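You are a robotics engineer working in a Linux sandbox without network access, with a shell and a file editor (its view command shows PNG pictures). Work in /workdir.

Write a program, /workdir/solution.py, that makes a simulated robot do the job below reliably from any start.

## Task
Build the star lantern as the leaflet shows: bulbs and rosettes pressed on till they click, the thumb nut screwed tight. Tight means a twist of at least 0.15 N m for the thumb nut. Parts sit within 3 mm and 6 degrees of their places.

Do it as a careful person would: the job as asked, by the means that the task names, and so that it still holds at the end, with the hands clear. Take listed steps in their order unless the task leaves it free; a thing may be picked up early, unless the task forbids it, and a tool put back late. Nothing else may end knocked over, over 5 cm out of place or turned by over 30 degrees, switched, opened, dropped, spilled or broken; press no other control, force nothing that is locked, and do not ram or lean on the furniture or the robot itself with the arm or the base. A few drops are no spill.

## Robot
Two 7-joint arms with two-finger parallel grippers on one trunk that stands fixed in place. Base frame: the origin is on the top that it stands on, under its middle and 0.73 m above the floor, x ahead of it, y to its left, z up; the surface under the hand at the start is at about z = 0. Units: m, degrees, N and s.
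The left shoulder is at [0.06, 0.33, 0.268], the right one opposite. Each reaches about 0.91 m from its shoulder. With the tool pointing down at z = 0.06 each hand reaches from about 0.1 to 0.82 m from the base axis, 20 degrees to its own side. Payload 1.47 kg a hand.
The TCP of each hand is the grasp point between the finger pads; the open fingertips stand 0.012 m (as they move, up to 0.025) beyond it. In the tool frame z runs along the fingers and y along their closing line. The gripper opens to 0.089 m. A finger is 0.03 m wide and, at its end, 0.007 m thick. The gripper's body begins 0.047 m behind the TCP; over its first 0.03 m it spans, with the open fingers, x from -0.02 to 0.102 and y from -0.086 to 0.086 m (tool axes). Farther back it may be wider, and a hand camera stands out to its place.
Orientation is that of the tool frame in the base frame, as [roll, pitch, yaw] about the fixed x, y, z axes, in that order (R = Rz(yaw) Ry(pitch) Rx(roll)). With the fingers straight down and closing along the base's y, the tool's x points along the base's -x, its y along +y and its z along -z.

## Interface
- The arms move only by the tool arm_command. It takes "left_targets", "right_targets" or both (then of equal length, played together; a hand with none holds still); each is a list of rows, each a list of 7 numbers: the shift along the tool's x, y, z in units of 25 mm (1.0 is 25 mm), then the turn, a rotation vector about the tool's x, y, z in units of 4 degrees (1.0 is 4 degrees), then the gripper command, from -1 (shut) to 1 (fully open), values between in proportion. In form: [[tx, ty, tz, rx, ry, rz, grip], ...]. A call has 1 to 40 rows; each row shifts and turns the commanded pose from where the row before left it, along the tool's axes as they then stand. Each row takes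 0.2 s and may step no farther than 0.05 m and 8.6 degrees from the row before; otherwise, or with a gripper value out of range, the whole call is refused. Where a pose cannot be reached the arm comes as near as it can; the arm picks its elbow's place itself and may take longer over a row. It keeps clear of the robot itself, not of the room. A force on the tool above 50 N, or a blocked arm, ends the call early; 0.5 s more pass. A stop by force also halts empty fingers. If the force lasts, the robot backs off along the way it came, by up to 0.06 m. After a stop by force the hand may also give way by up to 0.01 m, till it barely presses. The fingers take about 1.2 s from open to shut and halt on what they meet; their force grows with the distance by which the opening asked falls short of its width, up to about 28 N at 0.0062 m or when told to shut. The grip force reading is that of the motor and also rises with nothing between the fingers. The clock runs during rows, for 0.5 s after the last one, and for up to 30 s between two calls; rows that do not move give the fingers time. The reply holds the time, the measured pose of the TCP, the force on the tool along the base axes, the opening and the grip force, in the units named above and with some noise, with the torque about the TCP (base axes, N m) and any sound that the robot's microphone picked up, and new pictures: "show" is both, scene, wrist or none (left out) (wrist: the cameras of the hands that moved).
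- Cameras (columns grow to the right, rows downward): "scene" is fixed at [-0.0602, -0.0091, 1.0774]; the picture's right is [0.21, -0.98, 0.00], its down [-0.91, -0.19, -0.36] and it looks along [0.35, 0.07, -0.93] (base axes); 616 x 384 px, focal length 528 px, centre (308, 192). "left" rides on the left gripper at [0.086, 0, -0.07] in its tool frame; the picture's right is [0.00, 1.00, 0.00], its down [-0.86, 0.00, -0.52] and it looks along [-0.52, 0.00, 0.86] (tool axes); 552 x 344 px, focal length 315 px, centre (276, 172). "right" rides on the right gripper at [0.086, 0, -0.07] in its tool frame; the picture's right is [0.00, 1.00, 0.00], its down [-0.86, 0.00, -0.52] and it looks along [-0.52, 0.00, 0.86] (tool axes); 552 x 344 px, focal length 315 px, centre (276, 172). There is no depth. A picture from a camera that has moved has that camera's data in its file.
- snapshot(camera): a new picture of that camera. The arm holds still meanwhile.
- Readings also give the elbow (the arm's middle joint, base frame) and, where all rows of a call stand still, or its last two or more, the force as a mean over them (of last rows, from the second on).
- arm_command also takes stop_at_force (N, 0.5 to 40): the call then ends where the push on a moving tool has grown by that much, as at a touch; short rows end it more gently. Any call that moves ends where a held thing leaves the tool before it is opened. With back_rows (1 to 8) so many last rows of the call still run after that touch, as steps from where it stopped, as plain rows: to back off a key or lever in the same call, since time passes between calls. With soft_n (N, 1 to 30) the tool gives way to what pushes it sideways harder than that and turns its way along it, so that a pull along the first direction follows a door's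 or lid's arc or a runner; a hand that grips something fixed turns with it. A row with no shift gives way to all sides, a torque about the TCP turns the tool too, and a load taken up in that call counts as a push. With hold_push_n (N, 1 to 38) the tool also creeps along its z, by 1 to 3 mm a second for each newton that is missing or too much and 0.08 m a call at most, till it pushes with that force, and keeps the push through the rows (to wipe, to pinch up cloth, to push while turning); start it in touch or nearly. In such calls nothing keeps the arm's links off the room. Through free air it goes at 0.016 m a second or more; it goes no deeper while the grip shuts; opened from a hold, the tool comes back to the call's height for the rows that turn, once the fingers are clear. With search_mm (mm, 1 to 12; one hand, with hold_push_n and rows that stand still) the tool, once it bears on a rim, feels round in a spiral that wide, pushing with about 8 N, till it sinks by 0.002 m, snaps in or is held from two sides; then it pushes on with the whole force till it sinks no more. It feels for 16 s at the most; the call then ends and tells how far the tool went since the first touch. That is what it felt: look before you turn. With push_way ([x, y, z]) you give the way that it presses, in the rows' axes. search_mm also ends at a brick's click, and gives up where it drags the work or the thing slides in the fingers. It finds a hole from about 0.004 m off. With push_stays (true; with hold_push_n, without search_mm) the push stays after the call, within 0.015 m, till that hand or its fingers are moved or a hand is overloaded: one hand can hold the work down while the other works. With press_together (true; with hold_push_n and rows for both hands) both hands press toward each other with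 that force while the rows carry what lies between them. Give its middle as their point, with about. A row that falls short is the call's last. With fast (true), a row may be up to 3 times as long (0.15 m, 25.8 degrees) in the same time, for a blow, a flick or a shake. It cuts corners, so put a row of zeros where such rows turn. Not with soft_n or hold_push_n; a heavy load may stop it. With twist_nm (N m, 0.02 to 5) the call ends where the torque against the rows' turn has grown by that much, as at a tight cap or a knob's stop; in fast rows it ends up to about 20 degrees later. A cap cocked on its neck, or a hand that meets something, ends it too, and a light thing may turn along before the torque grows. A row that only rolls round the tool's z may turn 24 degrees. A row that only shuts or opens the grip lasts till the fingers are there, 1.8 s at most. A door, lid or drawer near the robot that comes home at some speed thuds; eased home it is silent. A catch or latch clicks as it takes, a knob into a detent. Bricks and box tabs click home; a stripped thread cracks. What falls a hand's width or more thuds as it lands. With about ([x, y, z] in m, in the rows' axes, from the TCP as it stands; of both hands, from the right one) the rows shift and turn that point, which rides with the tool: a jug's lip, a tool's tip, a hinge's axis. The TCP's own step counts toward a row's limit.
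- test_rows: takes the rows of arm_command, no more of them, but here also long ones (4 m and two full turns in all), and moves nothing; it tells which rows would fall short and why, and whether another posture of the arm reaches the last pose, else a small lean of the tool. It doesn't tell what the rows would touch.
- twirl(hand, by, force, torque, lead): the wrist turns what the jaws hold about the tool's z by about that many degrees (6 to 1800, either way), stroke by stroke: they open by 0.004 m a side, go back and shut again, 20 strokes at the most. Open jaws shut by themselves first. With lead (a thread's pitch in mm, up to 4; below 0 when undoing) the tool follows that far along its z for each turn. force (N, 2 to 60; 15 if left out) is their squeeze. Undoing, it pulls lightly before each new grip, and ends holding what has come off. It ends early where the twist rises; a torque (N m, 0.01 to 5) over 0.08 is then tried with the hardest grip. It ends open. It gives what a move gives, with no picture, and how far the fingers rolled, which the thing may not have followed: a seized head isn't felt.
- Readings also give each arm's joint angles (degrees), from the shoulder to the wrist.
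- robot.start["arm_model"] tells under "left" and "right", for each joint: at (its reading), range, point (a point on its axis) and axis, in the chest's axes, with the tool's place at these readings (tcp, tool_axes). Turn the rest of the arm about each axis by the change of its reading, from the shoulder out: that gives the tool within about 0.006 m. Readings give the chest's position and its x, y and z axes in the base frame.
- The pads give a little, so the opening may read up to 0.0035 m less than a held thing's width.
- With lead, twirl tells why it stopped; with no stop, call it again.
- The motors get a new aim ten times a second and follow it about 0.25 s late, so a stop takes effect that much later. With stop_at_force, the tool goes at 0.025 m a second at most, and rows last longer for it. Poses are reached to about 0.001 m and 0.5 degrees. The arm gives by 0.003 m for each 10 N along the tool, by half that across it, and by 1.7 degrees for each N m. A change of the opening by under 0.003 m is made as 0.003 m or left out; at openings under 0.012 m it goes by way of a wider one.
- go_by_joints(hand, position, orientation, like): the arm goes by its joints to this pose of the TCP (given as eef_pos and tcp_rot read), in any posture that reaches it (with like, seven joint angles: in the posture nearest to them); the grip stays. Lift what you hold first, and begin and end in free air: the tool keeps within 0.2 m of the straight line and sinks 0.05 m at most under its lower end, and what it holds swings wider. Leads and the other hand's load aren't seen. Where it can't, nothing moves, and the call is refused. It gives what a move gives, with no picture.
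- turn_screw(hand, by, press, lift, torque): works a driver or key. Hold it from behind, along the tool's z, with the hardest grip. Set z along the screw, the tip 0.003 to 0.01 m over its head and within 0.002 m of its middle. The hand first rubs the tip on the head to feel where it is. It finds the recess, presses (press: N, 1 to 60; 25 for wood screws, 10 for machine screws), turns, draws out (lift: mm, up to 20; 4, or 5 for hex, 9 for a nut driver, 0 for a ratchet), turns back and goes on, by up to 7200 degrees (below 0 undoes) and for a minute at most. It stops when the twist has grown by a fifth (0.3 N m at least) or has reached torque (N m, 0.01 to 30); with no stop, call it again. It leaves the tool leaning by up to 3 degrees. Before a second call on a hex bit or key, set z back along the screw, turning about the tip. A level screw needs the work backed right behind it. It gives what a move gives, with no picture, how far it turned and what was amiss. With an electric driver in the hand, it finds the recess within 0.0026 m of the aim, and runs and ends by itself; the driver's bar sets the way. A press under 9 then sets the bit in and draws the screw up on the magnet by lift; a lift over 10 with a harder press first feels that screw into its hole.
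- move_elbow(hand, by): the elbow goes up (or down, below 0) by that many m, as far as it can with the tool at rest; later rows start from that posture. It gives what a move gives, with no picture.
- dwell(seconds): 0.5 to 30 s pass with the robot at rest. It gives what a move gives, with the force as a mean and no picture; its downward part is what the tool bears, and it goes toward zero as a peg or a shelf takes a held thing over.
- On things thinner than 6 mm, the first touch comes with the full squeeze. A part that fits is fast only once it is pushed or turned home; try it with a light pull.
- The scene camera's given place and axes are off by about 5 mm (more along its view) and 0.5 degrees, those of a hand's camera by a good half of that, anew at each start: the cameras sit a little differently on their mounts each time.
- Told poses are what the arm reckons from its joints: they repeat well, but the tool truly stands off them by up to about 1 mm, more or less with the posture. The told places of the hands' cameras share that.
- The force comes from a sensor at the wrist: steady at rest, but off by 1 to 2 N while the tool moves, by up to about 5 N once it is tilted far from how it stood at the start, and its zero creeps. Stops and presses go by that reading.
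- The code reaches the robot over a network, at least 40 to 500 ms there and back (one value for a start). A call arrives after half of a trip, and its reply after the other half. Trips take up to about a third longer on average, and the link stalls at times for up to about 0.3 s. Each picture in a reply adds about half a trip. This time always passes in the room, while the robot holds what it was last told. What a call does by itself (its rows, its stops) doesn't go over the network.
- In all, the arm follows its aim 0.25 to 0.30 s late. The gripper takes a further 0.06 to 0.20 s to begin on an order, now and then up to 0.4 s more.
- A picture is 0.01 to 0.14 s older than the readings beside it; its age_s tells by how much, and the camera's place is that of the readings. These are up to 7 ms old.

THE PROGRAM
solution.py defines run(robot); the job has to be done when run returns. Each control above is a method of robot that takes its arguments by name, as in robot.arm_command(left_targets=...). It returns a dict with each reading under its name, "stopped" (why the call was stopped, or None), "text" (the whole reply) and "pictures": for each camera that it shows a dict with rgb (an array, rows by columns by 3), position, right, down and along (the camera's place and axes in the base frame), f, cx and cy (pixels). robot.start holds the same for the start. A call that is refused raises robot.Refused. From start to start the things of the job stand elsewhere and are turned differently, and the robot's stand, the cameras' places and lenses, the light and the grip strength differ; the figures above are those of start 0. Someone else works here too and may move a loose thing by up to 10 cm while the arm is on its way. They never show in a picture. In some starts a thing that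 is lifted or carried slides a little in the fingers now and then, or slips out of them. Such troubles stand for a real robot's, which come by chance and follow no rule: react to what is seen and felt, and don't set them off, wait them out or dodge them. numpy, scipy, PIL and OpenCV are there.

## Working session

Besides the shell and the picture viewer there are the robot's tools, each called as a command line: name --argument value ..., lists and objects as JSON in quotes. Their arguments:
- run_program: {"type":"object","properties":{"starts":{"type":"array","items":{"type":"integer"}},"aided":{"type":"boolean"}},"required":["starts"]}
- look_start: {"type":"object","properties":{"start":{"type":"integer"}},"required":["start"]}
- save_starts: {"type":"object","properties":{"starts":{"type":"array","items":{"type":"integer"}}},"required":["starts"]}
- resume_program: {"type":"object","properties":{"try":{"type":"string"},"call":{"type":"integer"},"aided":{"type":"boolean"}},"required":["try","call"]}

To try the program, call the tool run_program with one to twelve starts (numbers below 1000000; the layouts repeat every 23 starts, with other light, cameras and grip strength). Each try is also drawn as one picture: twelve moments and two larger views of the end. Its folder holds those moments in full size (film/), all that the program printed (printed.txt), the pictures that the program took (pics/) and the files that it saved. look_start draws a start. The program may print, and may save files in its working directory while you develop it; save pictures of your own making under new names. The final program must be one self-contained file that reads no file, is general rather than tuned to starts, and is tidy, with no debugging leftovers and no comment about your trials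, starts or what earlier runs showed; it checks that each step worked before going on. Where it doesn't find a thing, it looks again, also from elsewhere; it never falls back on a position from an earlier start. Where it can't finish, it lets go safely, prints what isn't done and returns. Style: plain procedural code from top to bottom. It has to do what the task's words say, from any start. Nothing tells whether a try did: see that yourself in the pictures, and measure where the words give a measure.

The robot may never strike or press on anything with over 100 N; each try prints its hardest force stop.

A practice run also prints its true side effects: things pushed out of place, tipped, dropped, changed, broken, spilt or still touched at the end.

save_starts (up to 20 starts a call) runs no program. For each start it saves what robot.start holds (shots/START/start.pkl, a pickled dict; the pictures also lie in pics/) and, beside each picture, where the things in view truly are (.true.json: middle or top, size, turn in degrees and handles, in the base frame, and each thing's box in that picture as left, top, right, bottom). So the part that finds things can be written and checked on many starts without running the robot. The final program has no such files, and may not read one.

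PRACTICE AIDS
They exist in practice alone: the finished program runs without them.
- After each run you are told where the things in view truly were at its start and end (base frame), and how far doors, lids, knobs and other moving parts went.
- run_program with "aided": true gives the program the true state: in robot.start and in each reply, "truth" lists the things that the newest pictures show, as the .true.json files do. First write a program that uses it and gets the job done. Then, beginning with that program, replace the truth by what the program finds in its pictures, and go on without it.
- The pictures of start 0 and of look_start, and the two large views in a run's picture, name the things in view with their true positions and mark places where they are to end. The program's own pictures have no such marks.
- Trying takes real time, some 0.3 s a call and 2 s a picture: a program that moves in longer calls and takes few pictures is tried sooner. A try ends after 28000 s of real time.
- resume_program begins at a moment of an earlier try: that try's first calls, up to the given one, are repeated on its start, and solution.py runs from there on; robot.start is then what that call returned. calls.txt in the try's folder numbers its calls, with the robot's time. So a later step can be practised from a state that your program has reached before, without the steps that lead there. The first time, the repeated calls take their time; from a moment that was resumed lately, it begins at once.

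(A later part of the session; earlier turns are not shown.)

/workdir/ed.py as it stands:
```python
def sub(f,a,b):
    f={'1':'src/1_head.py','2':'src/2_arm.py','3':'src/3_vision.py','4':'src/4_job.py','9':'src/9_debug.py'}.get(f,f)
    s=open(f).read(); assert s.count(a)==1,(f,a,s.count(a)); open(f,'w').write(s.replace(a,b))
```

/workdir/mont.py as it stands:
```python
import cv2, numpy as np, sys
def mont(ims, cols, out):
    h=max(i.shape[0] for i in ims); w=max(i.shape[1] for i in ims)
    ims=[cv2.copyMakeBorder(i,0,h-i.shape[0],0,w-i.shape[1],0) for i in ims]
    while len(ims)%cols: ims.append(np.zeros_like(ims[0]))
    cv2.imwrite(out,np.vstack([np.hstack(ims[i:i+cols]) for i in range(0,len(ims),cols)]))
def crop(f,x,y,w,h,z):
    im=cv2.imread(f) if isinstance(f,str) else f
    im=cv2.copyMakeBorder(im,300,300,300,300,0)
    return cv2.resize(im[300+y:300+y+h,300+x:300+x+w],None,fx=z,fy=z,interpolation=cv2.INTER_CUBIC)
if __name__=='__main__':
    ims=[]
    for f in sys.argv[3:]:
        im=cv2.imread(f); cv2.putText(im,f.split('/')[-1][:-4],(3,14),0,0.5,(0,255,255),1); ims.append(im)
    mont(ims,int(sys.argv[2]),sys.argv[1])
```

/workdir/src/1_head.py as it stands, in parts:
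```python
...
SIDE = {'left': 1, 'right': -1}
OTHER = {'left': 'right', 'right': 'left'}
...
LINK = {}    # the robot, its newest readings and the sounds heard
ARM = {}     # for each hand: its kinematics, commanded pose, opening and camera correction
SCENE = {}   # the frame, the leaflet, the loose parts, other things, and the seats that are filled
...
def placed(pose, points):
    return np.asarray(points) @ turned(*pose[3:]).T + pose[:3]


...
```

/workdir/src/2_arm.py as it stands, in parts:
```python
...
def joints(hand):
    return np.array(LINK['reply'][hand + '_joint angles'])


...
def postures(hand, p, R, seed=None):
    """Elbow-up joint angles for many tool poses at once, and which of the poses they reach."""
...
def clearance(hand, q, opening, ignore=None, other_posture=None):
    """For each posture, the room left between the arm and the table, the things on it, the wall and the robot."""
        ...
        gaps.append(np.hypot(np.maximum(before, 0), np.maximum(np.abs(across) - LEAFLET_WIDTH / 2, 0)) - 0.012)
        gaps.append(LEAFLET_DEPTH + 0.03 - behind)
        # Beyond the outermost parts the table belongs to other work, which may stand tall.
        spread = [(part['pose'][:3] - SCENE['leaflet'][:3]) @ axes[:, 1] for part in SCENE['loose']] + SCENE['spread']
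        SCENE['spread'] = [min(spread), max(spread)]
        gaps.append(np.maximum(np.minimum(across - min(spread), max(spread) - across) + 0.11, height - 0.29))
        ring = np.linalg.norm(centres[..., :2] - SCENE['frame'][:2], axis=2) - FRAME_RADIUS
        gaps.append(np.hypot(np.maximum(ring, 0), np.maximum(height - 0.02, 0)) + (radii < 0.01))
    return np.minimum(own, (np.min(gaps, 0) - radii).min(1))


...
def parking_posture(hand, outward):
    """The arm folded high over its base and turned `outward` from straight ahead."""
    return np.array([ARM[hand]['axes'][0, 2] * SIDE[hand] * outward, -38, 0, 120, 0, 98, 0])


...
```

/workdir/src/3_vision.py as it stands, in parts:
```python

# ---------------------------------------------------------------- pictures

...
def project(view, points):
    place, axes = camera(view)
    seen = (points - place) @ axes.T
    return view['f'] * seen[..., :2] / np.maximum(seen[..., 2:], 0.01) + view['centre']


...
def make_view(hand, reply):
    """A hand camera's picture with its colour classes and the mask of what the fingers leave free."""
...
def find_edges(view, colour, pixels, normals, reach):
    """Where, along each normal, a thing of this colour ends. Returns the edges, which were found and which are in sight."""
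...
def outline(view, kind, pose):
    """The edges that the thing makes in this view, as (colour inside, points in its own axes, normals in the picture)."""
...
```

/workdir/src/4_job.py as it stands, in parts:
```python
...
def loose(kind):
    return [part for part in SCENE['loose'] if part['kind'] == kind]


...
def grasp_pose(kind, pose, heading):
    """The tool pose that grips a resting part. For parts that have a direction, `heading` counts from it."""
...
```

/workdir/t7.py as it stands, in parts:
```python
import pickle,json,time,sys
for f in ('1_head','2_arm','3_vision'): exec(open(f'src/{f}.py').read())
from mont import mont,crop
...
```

```bash
cd /workdir; L=runs/006_start0/log.txt; grep -v '^.\{12\}    \. \|view' $L | cut -c1-420 | head -48
```

```text
   2    2.7    ranked 3 -> 9 [('l', 0.23)]
   7   12.9    ranked 3 -> 9 [('l', 0.05)]
  10   17.1    ranked 3 -> 9 [('l', 0.07)]
  13   19.8    ranked 3 -> 9 [('l', 0.09)]
  16   22.4    ranked 3 -> 9 [('r', 0.07)]
  21   30.4    ranked 3 -> 9 [('r', 0.05)]
  24   33.1    ranked 3 -> 9 [('r', 0.07)]
  27   36.7    ranked 3 -> 9 [('r', 0.09)]
  30   40.0    fit frame [1] [344.4  94.6   3.3   5.8   0.    0. ] moved [ 0.4  2.6  3.3 -0.2  0.   0. ] share 1.00
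  30   40.0    fit frame [2] [342.6  93.6   2.7   5.9   0.    0. ] moved [ 0.6  1.6  2.7 -0.1  0.   0. ] share 0.99
  30   40.0    fit frame [3] [341.3  93.    0.7   5.8   0.    0. ] moved [ 1.3 -1.   0.7 -0.2  0.   0. ] share 1.00
  30   40.0    fit frame [4] [340.3  92.9   0.4   5.9   0.    0. ] moved [ 2.3 -1.1  0.4 -0.1  0.   0. ] share 1.00
  30   40.0    fit frame [5] [340.3  99.1  -3.    6.1   0.    0. ] moved [ 0.3  5.1 -3.   0.1  0.   0. ] share 1.00
  30   40.0    fit frame [6] [339.7  99.1  -4.1   5.9   0.    0. ] moved [-2.3  5.1 -4.1 -0.1  0.   0. ] share 0.98
  30   40.0    fit frame [7] [340.   97.6  -0.8   5.8   0.    0. ] moved [-0.  -0.4 -0.8 -0.2  0.   0. ] share 1.00
  30   40.0    fit frame [8] [339.1  98.2  -0.7   5.9   0.    0. ] moved [ 1.1  2.2 -0.7 -0.1  0.   0. ] share 1.00
  30   40.0    ranked 72 -> 182 [('r', 0.43)]
  33   47.2    ranked 72 -> 207 [('r', 0.29)]
  36   50.9    ranked 72 -> 175 [('r', 0.19)]
  39   54.0    ranked 72 -> 206 [('r', 0.16)]
  42   57.5    ranked 72 -> 207 [('r', 0.21)]
  45   60.9    fit frame [9, 10, 11, 12, 13] [340.6  97.2   0.4   5.6   0.    0. ] moved [-3.8  2.5 -2.8 -0.2  0.   0. ] share 1.00
  45   60.9    ranked 72 -> 189 [('l', 0.38)]
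  49   69.5    ranked 72 -> 207 [('l', 0.14)]
  52   73.0    ranked 72 -> 186 [('l', 0.76)]
  55   76.6    ranked 72 -> 210 [('l', 0.21)]
  58   79.8    ranked 72 -> 204 [('l', 0.27)]
  61   83.4    fit frame [14, 15, 16, 17, 18] [341.3  96.1   0.3   5.7   0.    0. ] moved [ 0.7 -1.1 -0.1  0.2  0.   0. ] share 1.00
  61   83.4   loose bul-(207,223,y36)c2.0 bul-(215,448,y252)c1.4 bul-(379,321,y0)c2.0 ros(436,269,y0)c2.0 bul-(420,354,y24)c2.0 ros(380,465,y0)c2.0 sta(405,-72,y12)c2.0 ros(515,466,y0)c0.9 sta(167,-148,y252)c2.0 sta(373,-225,y0)c2.0 cen(397,-371,y0)c2.0 thu(523,-129,y0)c2.0 sta(131,-25,y270)c1.7 ros(233,292,y0)c1.8 sta(280,-358,y192)c1.8 bul-(118,192,y36)c1.6 ros(86,131,y0)c0.9 others [[154, 598, 29], [272, 515, 33],
  61   83.4   frame [341.3  96.1   0.3   5.7   0.    0. ] leaflet [490.4 130.8   0.    6.8   0.    0. ] [array([ 0. ,  0.2,  0.5,  0.1,  0.3, -0.1]), array([ 0.7, -2.7, -2.3,  0.3,  0. , -0.2])]
  61   83.4 PICK bulb [207.2 223.4   7.   36.   90.    0. ]
  61   83.4    ranked 4 -> 0 []
  61   83.4   picked None FAILED
  61   83.4   loose bul-(207,223,y36)c2.0 bul-(215,448,y252)c1.4 bul-(379,321,y0)c2.0 ros(436,269,y0)c2.0 bul-(420,354,y24)c2.0 ros(380,465,y0)c2.0 sta(405,-72,y12)c2.0 ros(515,466,y0)c0.9 sta(167,-148,y252)c2.0 sta(373,-225,y0)c2.0 cen(397,-371,y0)c2.0 thu(523,-129,y0)c2.0 sta(131,-25,y270)c1.7 ros(233,292,y0)c1.8 sta(280,-358,y192)c1.8 bul-(118,192,y36)c1.6 ros(86,131,y0)c0.9 others [[154, 598, 29], [272, 515, 33],
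  61   83.4 PICK bulb [379.2 320.6   7.    0.   90.    0. ]
  61   83.4    ranked 4 -> 0 []
  61   83.4   picked None FAILED
  61   83.4   loose bul-(207,223,y36)c2.0 bul-(215,448,y252)c1.4 bul-(379,321,y0)c2.0 ros(436,269,y0)c2.0 bul-(420,354,y24)c2.0 ros(380,465,y0)c2.0 sta(405,-72,y12)c2.0 ros(515,466,y0)c0.9 sta(167,-148,y252)c2.0 sta(373,-225,y0)c2.0 cen(397,-371,y0)c2.0 thu(523,-129,y0)c2.0 sta(131,-25,y270)c1.7 ros(233,292,y0)c1.8 sta(280,-358,y192)c1.8 bul-(118,192,y36)c1.6 ros(86,131,y0)c0.9 others [[154, 598, 29], [272, 515, 33],
  61   83.4 PICK bulb [420.2 354.    7.   24.   90.    0. ]
  61   83.4    ranked 4 -> 6 [('l', 1.65)]
  65   90.2    fit bulb [19] [422.3 353.    6.8  35.7  90.    0. ] moved [ 0.9  0.8 -0.2 -0.3  0.   0. ] share 0.84
  67   92.7    fit bulb [19, 20] [422.1 353.    6.5  35.9  90.    0. ] moved [-0.2  0.1 -0.3  0.2  0.   0. ] share 0.81
  69   97.5   picked None FAILED
  69   97.5   loose bul-(207,223,y36)c2.0 bul-(215,448,y252)c1.0 bul-(382,323,y324)c2.0 ros(438,266,y0)c2.0 bul-(421,352,y36)c2.0 ros(380,470,y0)c2.0 sta(405,-72,y12)c2.0 ros(515,466,y0)c0.9 sta(167,-148,y252)c2.0 sta(373,-225,y0)c2.0 cen(397,-371,y0)c2.0 thu(523,-129,y0)c2.0 sta(131,-25,y270)c1.7 ros(233,292,y0)c1.8 sta(280,-358,y192)c1.8 bul-(118,192,y36)c1.6 ros(86,131,y0)c0.9 others [[154, 598, 29], [272, 515, 33
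  69   97.5 PICK bulb [117.8 192.1   7.   36.   90.    0. ]
  69   97.5    ranked 4 -> 0 []
  69   97.5   picked None FAILED
  69   97.5   loose bul-(207,223,y36)c2.0 bul-(215,448,y252)c1.0 bul-(382,323,y324)c2.0 ros(438,266,y0)c2.0 bul-(421,352,y36)c2.0 ros(380,470,y0)c2.0 sta(405,-72,y12)c2.0 ros(515,466,y0)c0.9 sta(167,-148,y252)c2.0 sta(373,-225,y0)c2.0 cen(397,-371,y0)c2.0 thu(523,-129,y0)c2.0 sta(131,-25,y270)c1.7 ros(233,292,y0)c1.8 sta(280,-358,y192)c1.8 bul-(118,192,y36)c1.6 ros(86,131,y0)c0.9 others [[154, 598, 29], [272, 515, 33
```

```bash
cd /workdir; cat > dev.py <<'E'
import pickle,zlib,glob,sys,time,json
_src=''.join(open(f'src/{f}.py').read() for f in ('1_head','2_arm','3_vision','4_job'))
_src=_src.replace("    return np.minimum(own, (np.min(gaps, 0) - radii).min(1))","    LINK['gaps']=np.c_[own,(np.array(gaps)-radii).min(2).T]; LINK['which']=(np.min(gaps,0)-radii).argmin(1)+6\n    return np.minimum(own, (np.min(gaps, 0) - radii).min(1))")
exec(_src)
from mont import mont,crop
np.set_printoptions(precision=1,suppress=True,linewidth=220)
def loadall(f):
    out=[]
    with open(f,'rb') as h:
        while True:
            try: out.append(pickle.load(h))
            except EOFError: return out
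def rundir(r): return sorted(glob.glob(f'runs/*{r}'))[-1]
def state(r,call=None):
    d=rundir(r)
    st=pickle.load(open(d+'/end.pkl','rb'))[0] if call is None else [s for n,s in loadall(d+'/states.pkl') if n>=call][0]
    ARM.update(st['ARM']); SCENE.update(st['SCENE'])
    LINK['reply']={**{h+'_joint angles':parking_posture(h,55) for h in SIDE},**{h+'_width':.02 for h in SIDE}}
_C={}
def raw(r,i):
    f=f'{rundir(r)}/views{i//60}.pkl'
    if f not in _C:
        if len(_C)>4: _C.clear()
        _C[f]={n:(h,z) for n,h,z in loadall(f)}
    h,z=_C[f][i]; return h,pickle.loads(zlib.decompress(z))
def getview(r,i): v=make_view(*raw(r,i)); v['id']=i; return v
def fits(r): return pickle.load(open(rundir(r)+'/end.pkl','rb'))[1]
def pic(r,i):
    h,x=raw(r,i); im=x['pictures'][h]['rgb'][...,::-1].copy(); cv2.putText(im,str(i),(3,14),0,.5,(0,255,255),1); return im
def mm(p): return np.array(p)*[1e3,1e3,1e3,1,1,1][:len(p)]
def overlay(v,kind,pose,size=330,reach=3,pad=1.5,label=''):
    G=[(project(v,placed(pose,P)),*find_edges(v,c,project(v,placed(pose,P)),N,reach)) for c,P,N in outline(v,kind,pose)]
    U,E,f,vis=[np.concatenate(x) for x in zip(*G)]
    m=(U.max(0)+U.min(0))/2; w=int(min(np.ptp(U,axis=0).max()*pad,560)); o=np.clip((m-w/2).astype(int),-290,[552,344]); Z=size/w
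    im=(255*np.clip(v['rgb'][...,::-1]/255.,0,1)**.7).astype('u1'); im[cv2.morphologyEx(v['free'],cv2.MORPH_GRADIENT,np.ones((2,2)))>0]=(0,128,255)
    im=crop(im,*o,w,w,Z)
    for u in U: cv2.circle(im,tuple(np.round((u-o+.5)*Z-.5).astype(int).tolist()),1,(255,255,0),-1)
    for u in E[f]: cv2.circle(im,tuple(np.round((u-o+.5)*Z-.5).astype(int).tolist()),1,(255,0,255),-1)
    cv2.putText(im,label,(3,14),0,.5,(0,255,255),1)
    return im
def why(hand,p,R,opening,ignore=None,outward=55):
    q,ok=postures(hand,np.array([p]),np.array([R])); c=clearance(hand,q,opening,ignore,parking_posture(OTHER[hand],outward))
    print(hand,ok,np.round(q[0]),'own,balls,table,posts,leaf,wall,side,ring',np.round(1000*LINK['gaps'][0]),LINK['which'])
E
cat > t10.py <<'E'
from dev import *
state('006_start0',61)
for part in loose('bulb')+loose('star point')[:2]+loose('thumb nut'):
    print(part['kind'],mm(part['pose']))
    for h in SIDE: why(h,*grasp_pose(part['kind'],part['pose'],0),.025,part)
E
python3 t10.py; grep -v 'loose\|view [0-9]' runs/006_start0/log.txt | awk '$1>=67' | cut -c1-170 | grep -v 'ranked 4 -> 0\|FAILED' | head -64
```

```text
bulb [207.2 223.4   7.   36.   90.    0. ]
left [False] [ 27. -33.   3. 176.  10.  31.  56.] own,balls,table,posts,leaf,wall,side,ring [ 47. 221.  86.  76. 148. 326. 156.  83.] [47]
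right [ True] [73. 39.  0. 95.  3. 49. 35.] own,balls,table,posts,leaf,wall,side,ring [295. -11.  38.  14. 158. 371. 252.  38.] [13]
bulb [214.8 448.    7.  252.   90.    0. ]
left [False] [ -33. -111.   -8.  176.  -10.   89. -138.] own,balls,table,posts,leaf,wall,side,ring [-10. 145. 140.  31. 337. 462.  83. 299.] [19]
right [False] [  79.   85.    3.   14.   -3.   75. -170.] own,balls,table,posts,leaf,wall,side,ring [312. -85.  38.   2. 208. 422. 115. 151.] [13]
bulb [379.2 320.6   7.    0.   90.    0. ]
left [ True] [  2.   3.   0. 152.   0.  28.   1.] own,balls,table,posts,leaf,wall,side,ring [165. 297.  38.  11. -11. 176. 164.  78.] [19]
right [False] [61. 84.  2. 15.  1. 82. 61.] own,balls,table,posts,leaf,wall,side,ring [313.  85.  37.  15.  -3. 184. 212.  65.] [19]
bulb [420.2 354.    7.   24.   90.    0. ]
left [ True] [ -5.   9.   0. 144.   2.  30.  17.] own,balls,table,posts,leaf,wall,side,ring [190. 325.  38.  33.   2. 135. 143. 135.] [46]
right [False] [60. 85.  2. 13.  1. 81. 37.] own,balls,table,posts,leaf,wall,side,ring [312.  92.  36.  -4. -10. 173. 215.  76.] [19]
bulb [117.8 192.1   7.   36.   90.    0. ]
left [False] [  56. -111.    8.  176.   11.   97.   89.] own,balls,table,posts,leaf,wall,side,ring [  -8.  177.  146.   26.  363.  500. -125.  253.] [7]
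right [ True] [ 81.  31.   0. 109.   4.  42.  42.] own,balls,table,posts,leaf,wall,side,ring [277. -40.  38.  32. 238. 464. 273.  80.] [15]
star point [404.7 -72.1   0.   12.    0.    0. ]
left [ True] [ 49.  25.  -0. 114.  -0.  40.  61.] own,balls,table,posts,leaf,wall,side,ring [268. 192.  64.  95.  44. 220. 261.  59.] [19]
right [ True] [ 37.  11.  -0. 137.  -0.  33.  25.] own,balls,table,posts,leaf,wall,side,ring [210. 270.  64.  95.  44. 220. 193.  59.] [19]
star point [ 166.9 -148.4    0.   252.     0.     0. ]
left [ True] [ 77.  19.   0. 124.   0.  37. -31.] own,balls,table,posts,leaf,wall,side,ring [246.  19.  64.  47. 291. 492. 254. 171.] [15]
right [False] [ 55. -35.   7. 176.   7.  35. 163.] own,balls,table,posts,leaf,wall,side,ring [ 47. 128.  90.  49. 288. 506. 151. 157.] [38]
thumb nut [ 522.8 -128.9    0.     0.     0.     0. ]
left [ True] [45. 49. -0. 78.  0. 53. 45.] own,balls,table,posts,leaf,wall,side,ring [310. 239.  42.  63.   4. 110. 276. 138.] [27]
right [ True] [ 23.  24.  -0. 121.  -0.  35.  23.] own,balls,table,posts,leaf,wall,side,ring [254. 311.  42.  63.   4. 110. 161. 138.] [27]
  67   91.8     . arm_c l [438.2 364.1  51.3] F [-0.1, 0.2, 0.0] w 25.6  {'show': 'wrist'} 
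  67   92.7    fit bulb [19, 20] [422.1 353.    6.5  35.9  90.    0. ] moved [-0.2  0.1 -0.3  0.2  0.   0. ] share 0.81
  68   92.7     . arm_c l [437.9 364.   26.7] F [0.0, 0.0, 0.1] w 25.6  {'stop_at_force': 5} stopped in row 7 (left hand): touch
  69   95.2     . arm_c l [437.7 363.9 139.6] F [-0.1, 0.1, -0.3] w 25.6   
  69   97.5 PICK bulb [117.8 192.1   7.   36.   90.    0. ]
  69   97.5 PICK bulb [214.8 448.    7.  252.   90.    0. ]
  69   97.5 PICK bulb [207.2 223.4   7.   36.   90.    0. ]
  69   97.5 PICK bulb [382. 323.   7. 324.  90.   0.]
  69   97.5    ranked 4 -> 6 [('l', 0.79)]
  70   97.5     . go_by l [356.9 341.2 140.7] F [0.0, 0.2, -0.1] w 25.6 [  0 -25  -1 156  -4  52 -34]  
  72   99.9     . arm_c l [357.9 340.7 140.1] F [-0.2, 0.0, -0.2] w 25.6  {'show': 'wrist'} 
  72  100.9    fit bulb [21] [382.9 321.8   6.9 336.3  90.    0. ] moved [ 1.4 -0.3 -0.1  0.3  0.   0. ] share 0.93
  73  100.9     . arm_c l [401.6 313.5  50.8] F [-0.2, 0.0, 0.1] w 25.6   
  74  102.6     . arm_c l [401.1 314.   50.8] F [0.0, 0.0, -0.2] w 25.6  {'show': 'wrist'} 
  74  103.4    fit bulb [21, 22] [383.  321.9   7.3 336.2  90.    0. ] moved [ 0.1  0.1  0.4 -0.1  0.   0. ] share 0.83
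  75  103.4     . arm_c l [402.2 314.2  26.4] F [-0.2, 0.3, 1.3] w 25.6  {'stop_at_force': 5} stopped in row 7 (left hand): touch
  76  106.0     . arm_c l [401.6 313.8 140.5] F [0.0, 0.0, -0.4] w 25.6   
  76  108.3 PICK bulb [422.5 352.7   7.   36.   90.    0. ]
  76  108.3    ranked 4 -> 6 [('l', 1.29)]
  77  108.3     . go_by l [397.8 334.9 140.6] F [0.0, 0.0, -0.3] w 25.6 [ -3 -16   1 148   3  51  32]  
  79  110.3     . arm_c l [397.9 334.8 140.6] F [-0.1, -0.1, -0.2] w 25.6  {'show': 'wrist'} 
  79  111.3    fit bulb [23] [422.7 352.7   6.8  37.2  90.    0. ] moved [ 1.   0.6 -0.2  1.2  0.   0. ] share 0.86
  80  111.3     . arm_c l [438.6 364.8  50.5] F [-0.1, 0.2, 0.1] w 25.6   
  81  112.9     . arm_c l [438.1 364.3  50.8] F [-0.1, 0.1, -0.1] w 25.6  {'show': 'wrist'} 
  81  113.8    fit bulb [23, 24] [422.5 353.2   7.1  36.   90.    0. ] moved [-0.3  0.5  0.3 -1.1  0.   0. ] share 0.78
  82  113.8     . arm_c l [438.7 364.4  26.6] F [-0.1, 0.0, -0.1] w 25.6  {'stop_at_force': 5} 
  83  116.0     . arm_c l [438.9 364.5  26.7] F [-0.1, 0.0, 0.0] w 14.0   
  84  117.5     . arm_c l [438.8 364.5  26.7] F [-0.1, 0.1, 0.1] w 14.0  {'show': 'wrist'} 
  84  118.3    fit bulb [25] [422.5 352.7   7.1  35.7  90.    0. ] moved [-0.1 -0.1  0.  -0.3  0.   0. ] share 0.53
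  85  118.3     . arm_c l [438.1 364.2 139.8] F [-0.2, 0.0, -0.3] w 14.0   
  85  120.7   picked left [-18.7   0.   21. ]
  85  120.7 STAND_UP left
  85  120.7    ranked 360 -> 285 [('l', 1.24)]
  86  120.7     . go_by l [425.4 122.3 251.5] F [0.0, 0.1, -0.2] w 14.0 [ 18  -8   2 122  21  71 -54]  
  87  123.7     . go_by l [ 297.  -147.   140.1] F [-0.5, 0.1, 0.2] w 14.0 [  41   16    5  126   81   56 -136]  
  89  126.1     . arm_c l [ 297.6 -147.3   34.1] F [-0.5, 0.1, 0.3] w 14.0   
  90  128.2     . arm_c l [ 297.6 -147.3   29.1] F [-0.6, 0.2, 0.6] w 14.0  {'stop_at_force': 2} stopped in row 10 (left hand): touch
  91  130.9     . arm_c l [ 297.6 -147.3   29.1] F [-0.5, 0.1, 0.3] w 22.8   
  92  132.2     . arm_c l [ 296.6 -146.4  139.7] F [-0.7, 0.1, 0.0] w 22.8   
  92  134.5   end stand_up None
  92  134.5 PICK bulb [ 293.5 -153.9    0.     0.     0.     0. ]
  92  134.5    ranked 96 -> 270 [('l', 0.14)]
  93  134.5     . arm_c l [ 296.9 -146.6  139.7] F [-0.5, 0.0, 0.0] w 26.0   
  94  136.1     . go_by l [ 337.1 -179.1  139.7] F [-0.2, 0.3, -0.3] w 26.0 [  59   26    3   98   -2   57 -147]  
  96  138.6     . arm_c l [ 336.7 -179.   139.8] F [-0.1, 0.1, -0.3] w 26.0  {'show': 'wrist'} 
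  96  139.6 PICK bulb [ 293.5 -153.9    0.     0.     0.     0. ]
  96  139.6    ranked 96 -> 270 [('l', 0.01)]
  97  139.6     . go_by l [ 336.7 -179.1  139.8] F [-0.1, 0.1, -0.3] w 26.0 [  59   26    3   98   -2   57 -147]  
  99  140.8     . arm_c l [ 336.7 -179.1  139.8] F [-0.1, 0.1, -0.3] w 26.0  {'show': 'wrist'} 
  99  141.8 PICK bulb [117.8 192.1   7.   36.   90.    0. ]
  99  141.8 PICK bulb [214.8 448.    7.  252.   90.    0. ]
  99  141.8 PICK bulb [ 293.5 -153.9    0.     0.     0.     0. ]
  99  141.8    ranked 96 -> 270 [('l', 0.01)]
 100  141.8     . go_by l [ 336.7 -179.1  139.8] F [-0.1, 0.1, -0.3] w 26.0 [  59   26    3   98   -2   57 -147]  
 102  143.2     . arm_c l [ 336.7 -179.1  139.8] F [-0.2, 0.1, -0.3] w 26.0  {'show': 'wrist'} 
 102  144.2 PICK bulb [210.1 217.4   7.   72.   90.    0. ]
 102  144.2 PICK bulb [382.4 323.    7.  324.   90.    0. ]
 102  144.2    ranked 4 -> 6 [('l', 0.9)]
 103  144.2     . go_by l [357.4 341.3 140. ] F [0.1, -0.2, -0.2] w 26.0 [  0 -24  -1 155  -3  52 -35]  
 105  147.5     . arm_c l [357.7 340.9 140. ] F [0.1, -0.1, -0.2] w 26.0  {'show': 'wrist'} 
 105  148.5    fit bulb [29] [383.  321.4   7.  337.1  90.    0. ] moved [ 1.2 -0.5 -0.   1.1  0.   0. ] share 0.94
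 106  148.5     . arm_c l [402.1 313.3  51.6] F [-0.4, 0.4, -0.3] w 26.0   
 107  150.1     . arm_c l [401.6 313.5  51.7] F [-0.1, 0.1, -0.1] w 26.0  {'show': 'wrist'} 
 107  151.0    fit bulb [29, 30] [383.1 321.8   6.9 336.7  90.    0. ] moved [ 0.1  0.3 -0.1 -0.4  0.   0. ] share 0.78
```

```bash
cd /workdir && ls && cat src/1_head.py src/2_arm.py
```

```text
arm0.pkl
arm1.pkl
build.sh
cal.pkl
dev.py
ed.py
ex1.py
ex2.py
ex3.py
exlib.py
kin.py
mont.py
pics
runs
shots
solution.py
src
start0
stats.py
t1.py
t10.py
t2.py
t3.py
t4.py
t5.py
t6.py
t7.py
t8.py
t9.py
v
viz.py
"""Builds the star lantern: bulbs, star points, rosettes, centre disc and thumb nut, in that order.

Everything is found with the hand cameras, which are first calibrated on the lantern frame.
Lengths are in metres and angles in degrees. A thing's pose is (x, y, z, yaw, pitch, roll) of its foot.
"""
import cv2
import numpy as np
from scipy.optimize import least_squares
from scipy.spatial.transform import Rotation as Rot

# ---------------------------------------------------------------- what is known beforehand

SIDE = {'left': 1, 'right': -1}
OTHER = {'left': 'right', 'right': 'left'}
UP = np.array([0., 0, 1])
FULL_OPENING = 0.0888
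CAMERA_AT = np.array([0.086, 0, -0.07])
TRAVEL_HEIGHT = 0.14

FRAME_RADIUS, PLATE_TOP, STUD_TOP = 0.115, 0.006, 0.058
LEAFLET_WIDTH, LEAFLET_DEPTH, LEAFLET_HEIGHT, LEAFLET_LEAN = 0.42, 0.193, 0.265, 0.153
SOCKET_LENGTH = 0.009

# For each kind of part, in the leaflet's order:
#   profile  (radius, height) pairs of a round part       width   what the jaws close on
#   hold     the fingertips' height over its foot         seat    (radius, bearing, height) on the frame
#   entry    how far over its seat it first meets the frame
KINDS = {
    'bulb': dict(count=5, colour='green', width=0.014, hold=0.003, seat=(0.048, 0, 0.011), entry=0.006,
                 profile=[(0.007, 0), (0.007, SOCKET_LENGTH), (0.007, 0.0125), (0.0053, 0.016), (0.002, 0.018)]),
    'star point': dict(count=5, colour='red', width=0.010, hold=0.028, seat=(0.053, 0, 0.006), entry=0.005,
                       corners=[(-0.038, 0.010), (-0.0145, 0.0265), (0.054, 0.0003)], body=0.026, top=0.039),
    'rosette': dict(count=5, colour='green', width=0.036, hold=0.003, seat=(0.088, 36, 0.006), entry=0.008,
                    profile=[(0.018, 0), (0.018, 0.011), (0.004, 0.017)]),
    'centre disc': dict(count=1, colour='gold', width=0.054, hold=0.003, seat=(0, 0, 0.032), entry=0.026,
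                        profile=[(0.027, 0), (0.027, 0.012)]),
    'thumb nut': dict(count=1, colour='gold', width=0.026, hold=0.006, seat=(0, 0, 0.044), entry=0.014,
                      profile=[(0.0133, 0), (0.0133, 0.018), (0.004, 0.023)]),
}

# ---------------------------------------------------------------- what is learnt while working

LINK = {}    # the robot, its newest readings and the sounds heard
ARM = {}     # for each hand: its kinematics, commanded pose, opening and camera correction
SCENE = {}   # the frame, the leaflet, the loose parts, other things, and the seats that are filled


# ---------------------------------------------------------------- geometry

def wrap(angle):
    return (np.asarray(angle) + 180) % 360 - 180


def bearing(vector):
    return np.degrees(np.arctan2(vector[..., 1], vector[..., 0]))


def toward(angle):
    """Level unit vectors with these bearings."""
    angle = np.radians(angle)
    return np.stack([np.cos(angle), np.sin(angle), 0 * angle], -1)


def turned(yaw, pitch=0, roll=0):
    return Rot.from_euler('ZYX', [yaw, pitch, roll], degrees=True).as_matrix()


def pointing(heading, tilt=0):
    """Tool axes with the camera on the side of `heading` and the fingers swung that way by `tilt` from straight down."""
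    return turned(heading, -tilt, 180)


def placed(pose, points):
    return np.asarray(points) @ turned(*pose[3:]).T + pose[:3]


def shape(kind):
    """Points whose convex hull is the part's body."""
    spec = KINDS[kind]
    if 'corners' in spec:
        return np.array([(x, s * y, z) for x, y in spec['corners'] for s in (1, -1) for z in (0, spec['body'])])
    return np.vstack([r * toward(np.arange(0, 360, 10)) + z * UP for r, z in spec['profile']])


def lying(pose):
    return abs(pose[4]) > 45


def seat_pose(kind, number):
    radius, angle, height = KINDS[kind]['seat']
    angle += 72 * number
    frame = SCENE['frame']
    return np.array([*placed(frame, radius * toward(angle) + height * UP), frame[3] + angle, 0, 0])


def frame_outline():
    """Points along the edges of the frame's top face, with their outward normals."""
    rim, inner, pad = toward(np.arange(8, 65, 2)), toward(np.r_[7:28:2, 45:66:2]), toward(np.r_[91:182:10, -109:-18:10])
    points = [FRAME_RADIUS * rim, 0.104 * inner, 0.088 * toward(36) + 0.016 * pad]
    normals = [rim, -inner, pad]
    for side in (1, -1):
        corner = 0.0483 * toward(36 * side)
        flank = np.array([0.114, 0, 0]) - corner
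        points += [np.linspace(0.058, 0.070, 5)[:, None] * toward(36) + side * 0.006 * toward(126),
                   corner + np.linspace(0.2, 0.75, 14)[:, None] * flank]
        normals += [[side * toward(126)] * 5, [toward(bearing(flank) + 90 * side)] * 14]
    fifths = [turned(72 * k).T for k in range(5)]
    return (np.vstack([np.vstack(points) @ f for f in fifths]) + PLATE_TOP * UP,
            np.vstack([np.vstack(normals) @ f for f in fifths]))


# ---------------------------------------------------------------- the arms' kinematics

def tool_pose(hand, reply=None):
    reply = reply or LINK['reply']
    return np.array(reply[hand + '_eef_pos']), Rot.from_euler('xyz', reply[hand + '_tcp_rot'], degrees=True).as_matrix()


def joints(hand):
    return np.array(LINK['reply'][hand + '_joint angles'])


def tip_length(opening):
    """How far the fingertips stand beyond the TCP; they swing on links as the jaws move."""
    return np.sqrt(0.0547 ** 2 - (opening / 2 - 0.0094) ** 2) - 0.0297


def forward(hand, q):
    """For each row of joint angles: the TCP, the tool's axes, and each joint's point and axis."""
    arm, q = ARM[hand], np.atleast_2d(q)
    R, shift = np.tile(np.eye(3), (len(q), 1, 1)), np.zeros((len(q), 3))
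    points, axes = [], []
    for j in range(7):
        points.append(R @ arm['points'][j] + shift)
        axes.append(R @ arm['axes'][j])
        R = R @ Rot.from_rotvec(np.outer(q[:, j] - arm['at'][j], arm['axes'][j]), degrees=True).as_matrix()
        shift = points[-1] - R @ arm['points'][j]
    return R @ arm['tcp'] + shift, R @ arm['tool axes'], np.stack(points, 1), np.stack(axes, 1)


def postures(hand, p, R, seed=None):
    """Elbow-up joint angles for many tool poses at once, and which of the poses they reach."""
    arm = ARM[hand]
    low, high = arm['range'][:, 0] + 5, arm['range'][:, 1] - 5
    if seed is None:
        seed = np.tile([0., 10, 0, 115, 0, 55, 0], (len(p), 1))
        seed[:, 0] = arm['axes'][0, 2] * bearing(p - 0.2 * R[:, :, 2] - arm['points'][0])
        _, start, _, axes = forward(hand, seed)
        seed[:, 6] = axes[:, 6, 2] * wrap(bearing(R[:, :, 1]) - bearing(start[:, :, 1]))
    q = seed
    for i in range(50):
        q = np.clip(q, low, high)
        tcp, tool, points, axes = forward(hand, q)
        miss = np.hstack([p - tcp, 0.25 * Rot.from_matrix(R @ tool.transpose(0, 2, 1)).as_rotvec()])
        J = np.concatenate([np.cross(axes, tcp[:, None] - points), 0.25 * axes], 2)
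        pull = np.radians(np.clip(q, low + 10, high - 10) - q * [1, 1, 1.3, 1, 1, 1, 1]) * (0.3 if i < 35 else 0)
        rest = miss - np.einsum('nji,nj->ni', J, pull)
        step = pull + (J @ np.linalg.solve(J.transpose(0, 2, 1) @ J + 2e-4 * np.eye(6), rest[..., None]))[..., 0]
        q = q + np.degrees(step / np.maximum(1, np.abs(step).max(1, keepdims=True) / 0.3))
    return np.clip(q, low, high), np.linalg.norm(miss, axis=1) < 5e-4


def body_balls(hand, q, opening):
    """Balls that fill the arm from the shoulder to the fingertips: their centres for each posture, and their radii."""
    tcp, tool, points, axes = forward(hand, q)
    shoulder, elbow, wrist = points[:, 1], points[:, 3], points[:, 5]
    _, out2, upper, out4, fore, out6, _ = -SIDE[hand] * axes.transpose(1, 0, 2)
    balls = [(shoulder, 0.06), (shoulder - 0.07 * UP, 0.055), (shoulder + 0.075 * out2, 0.06),
             (shoulder + 0.075 * out2 + 0.07 * upper, 0.05), (shoulder + 0.03 * out2 + 0.13 * upper, 0.06),
             (shoulder + 0.2 * upper, 0.05), (elbow, 0.058), (elbow - 0.065 * out4, 0.055),
             (wrist - 0.27 * fore - 0.06 * out4, 0.05), (wrist - 0.22 * fore - 0.02 * out4, 0.052),
             (wrist - 0.16 * fore, 0.046), (wrist - 0.1 * fore + 0.015 * out6, 0.046),
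             (wrist - 0.05 * fore + 0.055 * out6, 0.035), (wrist + 0.055 * out6, 0.045), (wrist, 0.048)]
    half, tip = opening / 2, tip_length(opening)
    finger = [(0, 0.02, -0.1, 0.038), (0, 0.03, -0.068, 0.027), (0, half + 0.025, -0.06, 0.022),
              (0, half + 0.02, tip - 0.064, 0.02)]
    finger += [(x, half + 0.0065, tip - z, 0.009) for x in (-0.009, 0.009) for z in (0.04, 0.025)]
    finger += [(x, half + 0.0035, tip - z, 0.0045) for x in (-0.0115, 0, 0.0115) for z in (0.013, 0.005)]
    hand_balls = [(0, 0, -0.25, 0.048), (0, 0, -0.19, 0.045), (0, 0, -0.135, 0.042), (0.06, 0, -0.1, 0.018), (*CAMERA_AT, 0.026)]
    hand_balls += [(x, side * y, z, r) for x, y, z, r in finger for side in (1, -1)]
    balls += [(tcp + tool @ ball[:3], ball[3]) for ball in hand_balls]
    return np.stack([centre for centre, _ in balls], 1), np.array([radius for _, radius in balls])


def posts_of(kind, pose):
    """Upright cylinders (x, y, radius, top) that cover a part."""
    if kind == 'star point':
        spec = KINDS[kind]
        return [(*placed(pose, [x, 0, 0])[:2], radius, pose[2] + top) for x, radius, top in
                ((-0.014, 0.026, spec['body']), (0.015, 0.015, spec['body']), (0.043, 0.01, spec['body']), (0, 0.011, spec['top']))]
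    body = placed(pose, shape(kind))
    centre = (body.max(0) + body.min(0))[:2] / 2
    return [(*centre, np.linalg.norm(body[:, :2] - centre, axis=1).max(), body[:, 2].max())]


def posts(ignore=None):
    """Upright cylinders for everything known to stand on the table."""
    found = [(0, 0, 0.05, 0.11), (-0.07, 0, 0.045, 0.11)]
    for arm in ARM.values():
        found += [(*arm['points'][0, :2], 0.064, 0.012), (*arm['points'][0, :2], 0.055, 0.22)]
    if SCENE['frame'] is not None:
        found.append((*SCENE['frame'][:2], 0.005, STUD_TOP))
    for part in SCENE['loose']:
        found += posts_of(part['kind'], part['pose']) if part is not ignore else []
    for kind, number in SCENE['filled']:
        found += posts_of(kind, seat_pose(kind, number)) if (kind, number) != ignore else []
    return np.array(found + [(*thing, 0.035) for thing in SCENE['others']])


def clearance(hand, q, opening, ignore=None, other_posture=None):
    """For each posture, the room left between the arm and the table, the things on it, the wall and the robot."""
    centres, radii = body_balls(hand, q, opening)
    own = np.linalg.norm(centres[:, 12:, None] - centres[:, None, :6], axis=3) - radii[:6]
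    own = (own.min(2) - radii[12:]).min(1) - 0.005
    centres, radii = centres[:, 6:], radii[6:]
    other = OTHER[hand]
    fixed, sizes = body_balls(other, joints(other) if other_posture is None else other_posture, ARM[other]['opening'])
    mast = np.linspace([0, 0, 0.1], [-0.17, 0, 0.8], 15)
    fixed, sizes = np.vstack([fixed[0], mast]), np.r_[sizes + 0.01, [0.035] * 14, 0.15]
    gaps = [(np.linalg.norm(centres[:, :, None] - fixed, axis=3) - sizes).min(2),
            centres[..., 2] + np.where(radii > 0.01, -0.008, 1)]
    standing = posts(ignore)
    aside = np.linalg.norm(centres[:, :, None, :2] - standing[:, :2], axis=3) - standing[:, 2]
    gaps.append(np.hypot(np.maximum(aside, 0), np.maximum(centres[..., 2:] - standing[:, 3], 0)).min(2))
    if SCENE['leaflet'] is not None:
        axes = turned(SCENE['leaflet'][3])
        behind, across, height = np.moveaxis((centres - SCENE['leaflet'][:3]) @ axes, 2, 0)
        slope = np.arctan2(LEAFLET_HEIGHT, LEAFLET_LEAN)
        before = np.maximum(height * np.cos(slope) - behind * np.sin(slope), height - LEAFLET_HEIGHT)
        gaps.append(np.hypot(np.maximum(before, 0), np.maximum(np.abs(across) - LEAFLET_WIDTH / 2, 0)) - 0.012)
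        gaps.append(LEAFLET_DEPTH + 0.03 - behind)
        # Beyond the outermost parts the table belongs to other work, which may stand tall.
        spread = [(part['pose'][:3] - SCENE['leaflet'][:3]) @ axes[:, 1] for part in SCENE['loose']] + SCENE['spread']
        SCENE['spread'] = [min(spread), max(spread)]
        gaps.append(np.maximum(np.minimum(across - min(spread), max(spread) - across) + 0.11, height - 0.29))
        ring = np.linalg.norm(centres[..., :2] - SCENE['frame'][:2], axis=2) - FRAME_RADIUS
        gaps.append(np.hypot(np.maximum(ring, 0), np.maximum(height - 0.02, 0)) + (radii < 0.01))
    return np.minimum(own, (np.min(gaps, 0) - radii).min(1))


# ---------------------------------------------------------------- moving

def send(hand, rows, **options):
    """Plays rows of (shift, turn) in the tool's axes, with the hand's present opening."""
    grip = float(np.clip(2 * ARM[hand]['opening'] / FULL_OPENING - 1, -1, 1))
    rows = [(np.asarray(row) / [0.025, 0.025, 0.025, 4, 4, 4]).tolist() + [grip] for row in rows]
    return received(hand, LINK['robot'].arm_command(**{hand + '_targets': rows}, **options), 'hold_push_n' in options)


def received(hand, reply, aim_lost=False):
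    LINK['reply'] = reply
    if aim_lost or reply['stopped'] or np.linalg.norm(tool_pose(hand)[0] - ARM[hand]['aim'][0]) > 0.004:
        ARM[hand]['aim'] = tool_pose(hand)
    return reply


def glide(hand, p, R=None, step=0.03, **options):
    """Moves the tool along a straight line. True if it arrives."""
    start, axes = ARM[hand]['aim']
    R = axes if R is None else R
    turn = Rot.from_matrix(axes.T @ R).as_rotvec(degrees=True)
    count = min(int(max(np.linalg.norm(p - start) / step, np.linalg.norm(turn) / 5)) + 1, 40)
    rows = [np.r_[(p - start) @ axes @ Rot.from_rotvec(turn * i / count, degrees=True).as_matrix(), turn] / count
            for i in range(count)]
    ARM[hand]['aim'] = p, R
    reply = send(hand, rows, **options)
    return not reply['stopped'] and np.linalg.norm(tool_pose(hand)[0] - p) < 0.004


def settle(hand, p):
    """Works off the last fractions of a millimetre between the tool and `p`, sideways."""
    for _ in range(3):
        miss = (p - tool_pose(hand)[0]) * [1, 1, 0]
        if np.linalg.norm(miss) < 0.0004:
            break
        glide(hand, ARM[hand]['aim'][0] + 0.6 * miss)


def rise(hand, height=TRAVEL_HEIGHT):
    p = ARM[hand]['aim'][0]
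    return p[2] > height - 0.002 or glide(hand, np.r_[p[:2], height], step=0.015)


def set_opening(hand, opening):
    """Moves the jaws and returns the width at which they end."""
    if opening != ARM[hand]['opening']:
        ARM[hand]['opening'] = opening
        send(hand, np.zeros((1, 6)))
    return LINK['reply'][hand + '_width']


def swing(hand, q):
    """Goes to a posture by the joints. True if it arrives."""
    p, R, _, _ = forward(hand, q)
    orientation = Rot.from_matrix(R[0]).as_euler('xyz', degrees=True)
    try:
        reply = LINK['robot'].go_by_joints(hand=hand, position=p[0].tolist(), orientation=orientation.tolist(), like=q.tolist())
    except LINK['robot'].Refused:
        return False
    received(hand, reply, aim_lost=True)
    return np.linalg.norm(tool_pose(hand)[0] - p[0]) < 0.01


def travel(hand, q):
    """Goes to a posture on a clear way, over raised postures if need be. True if it arrives."""
    now, width = joints(hand), LINK['reply'][hand + '_width']
    if np.abs(q - now).max() < 2:
        return True
    first, last = (np.array([end[0], -20, 0, 112, 0, 88, end[6]]) for end in (now, q))
    lowest = min(TRAVEL_HEIGHT - 0.02, forward(hand, [now, q])[0][:, 2].min() - 0.005)
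    least = min(0.01, clearance(hand, np.array([now, q]), width).min() - 0.002)
    for route in ([q], [(now + q + first + last) / 4, q], [(first + last) / 2, q], [last, q], [first, q], [first, last, q]):
        way = np.vstack([np.linspace(a, b, 20) for a, b in zip([now] + route, route)])
        if forward(hand, way)[0][:, 2].min() > lowest and clearance(hand, way, width).min() > least:
            return all(swing(hand, posture) for posture in route)
    return False


def parking_posture(hand, outward):
    """The arm folded high over its base and turned `outward` from straight ahead."""
    return np.array([ARM[hand]['axes'][0, 2] * SIDE[hand] * outward, -38, 0, 120, 0, 98, 0])


def ranked(plans, ignore=None):
    """The plans that the arms can follow with room to spare, best first.

    A plan has a hand, an opening, a cost, and tool poses that are joined by straight lines.
    """
    usable = []
    for hand in SIDE:
        mine = [plan for plan in plans if plan['hand'] == hand]
        if not mine:
            continue
        path, reached = [], True
        for stage in zip(*[plan['poses'] for plan in mine]):
            q, ok = postures(hand, np.array([p for p, _ in stage]), np.array([R for _, R in stage]), path[-1] if path else None)
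            path.append(q)
            reached &= ok & (np.abs(q - path[0]).max(1) < 60)
        path = np.array(path)
        to_limit = np.minimum(path - ARM[hand]['range'][:, 0], ARM[hand]['range'][:, 1] - path).min((0, 2))
        strain = np.maximum(0, 1 - to_limit / 25) + np.maximum(0, 1 - path[..., 5].min(0) / 20)
        strain += np.abs(path[..., 2]).max(0) / 40 + np.abs(path[0] - joints(hand)).max(1) / 600
        for outward, bother in ((55, 0), (20, 0.2), (130, 0.3)):
            parked = parking_posture(OTHER[hand], outward)
            room = np.min([clearance(hand, q, mine[0]['opening'], ignore, parked) for q in path], 0)
            cost = strain + bother + 1.5 * np.maximum(0, 1 - room / 0.02)
            usable += [dict(mine[i], q=path[0, i], parked=parked, cost=mine[i]['cost'] + cost[i])
                       for i in np.flatnonzero(reached & (room > 0))]
    return sorted(usable, key=lambda plan: plan['cost'])


def in_reach(hand, poses):
    """Asks the robot whether straight lines through these poses can be followed."""
    rows, grip = [], 2 * ARM[hand]['opening'] / FULL_OPENING - 1
    for (start, axes), (p, R) in zip([ARM[hand]['aim']] + poses, poses):
        turn = Rot.from_matrix(axes.T @ R).as_rotvec(degrees=True)
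        rows.append(np.r_[(p - start) @ axes / 0.025, turn / 4, grip].tolist())
    return 'fall short' not in LINK['robot'].test_rows(**{hand + '_targets': rows})['text']


def begin(plans, ignore=None):
    """Parks the idle arm and takes the other to the first pose of the best plan that works. Returns that plan or None."""
    tried = []
    for plan in ranked(plans, ignore):
        hand = plan['hand']
        if any(hand == old['hand'] and np.abs(plan['q'] - old['q']).max() < 6 and plan['parked'] is old['parked'] for old in tried):
            continue
        tried.append(plan)
        if len(tried) > 12:
            break
        if ARM[hand]['load'] is None:
            set_opening(hand, plan['opening'])
        if travel(OTHER[hand], plan['parked']) and travel(hand, plan['q']) and in_reach(hand, plan['poses']):
            return plan
    return None
```

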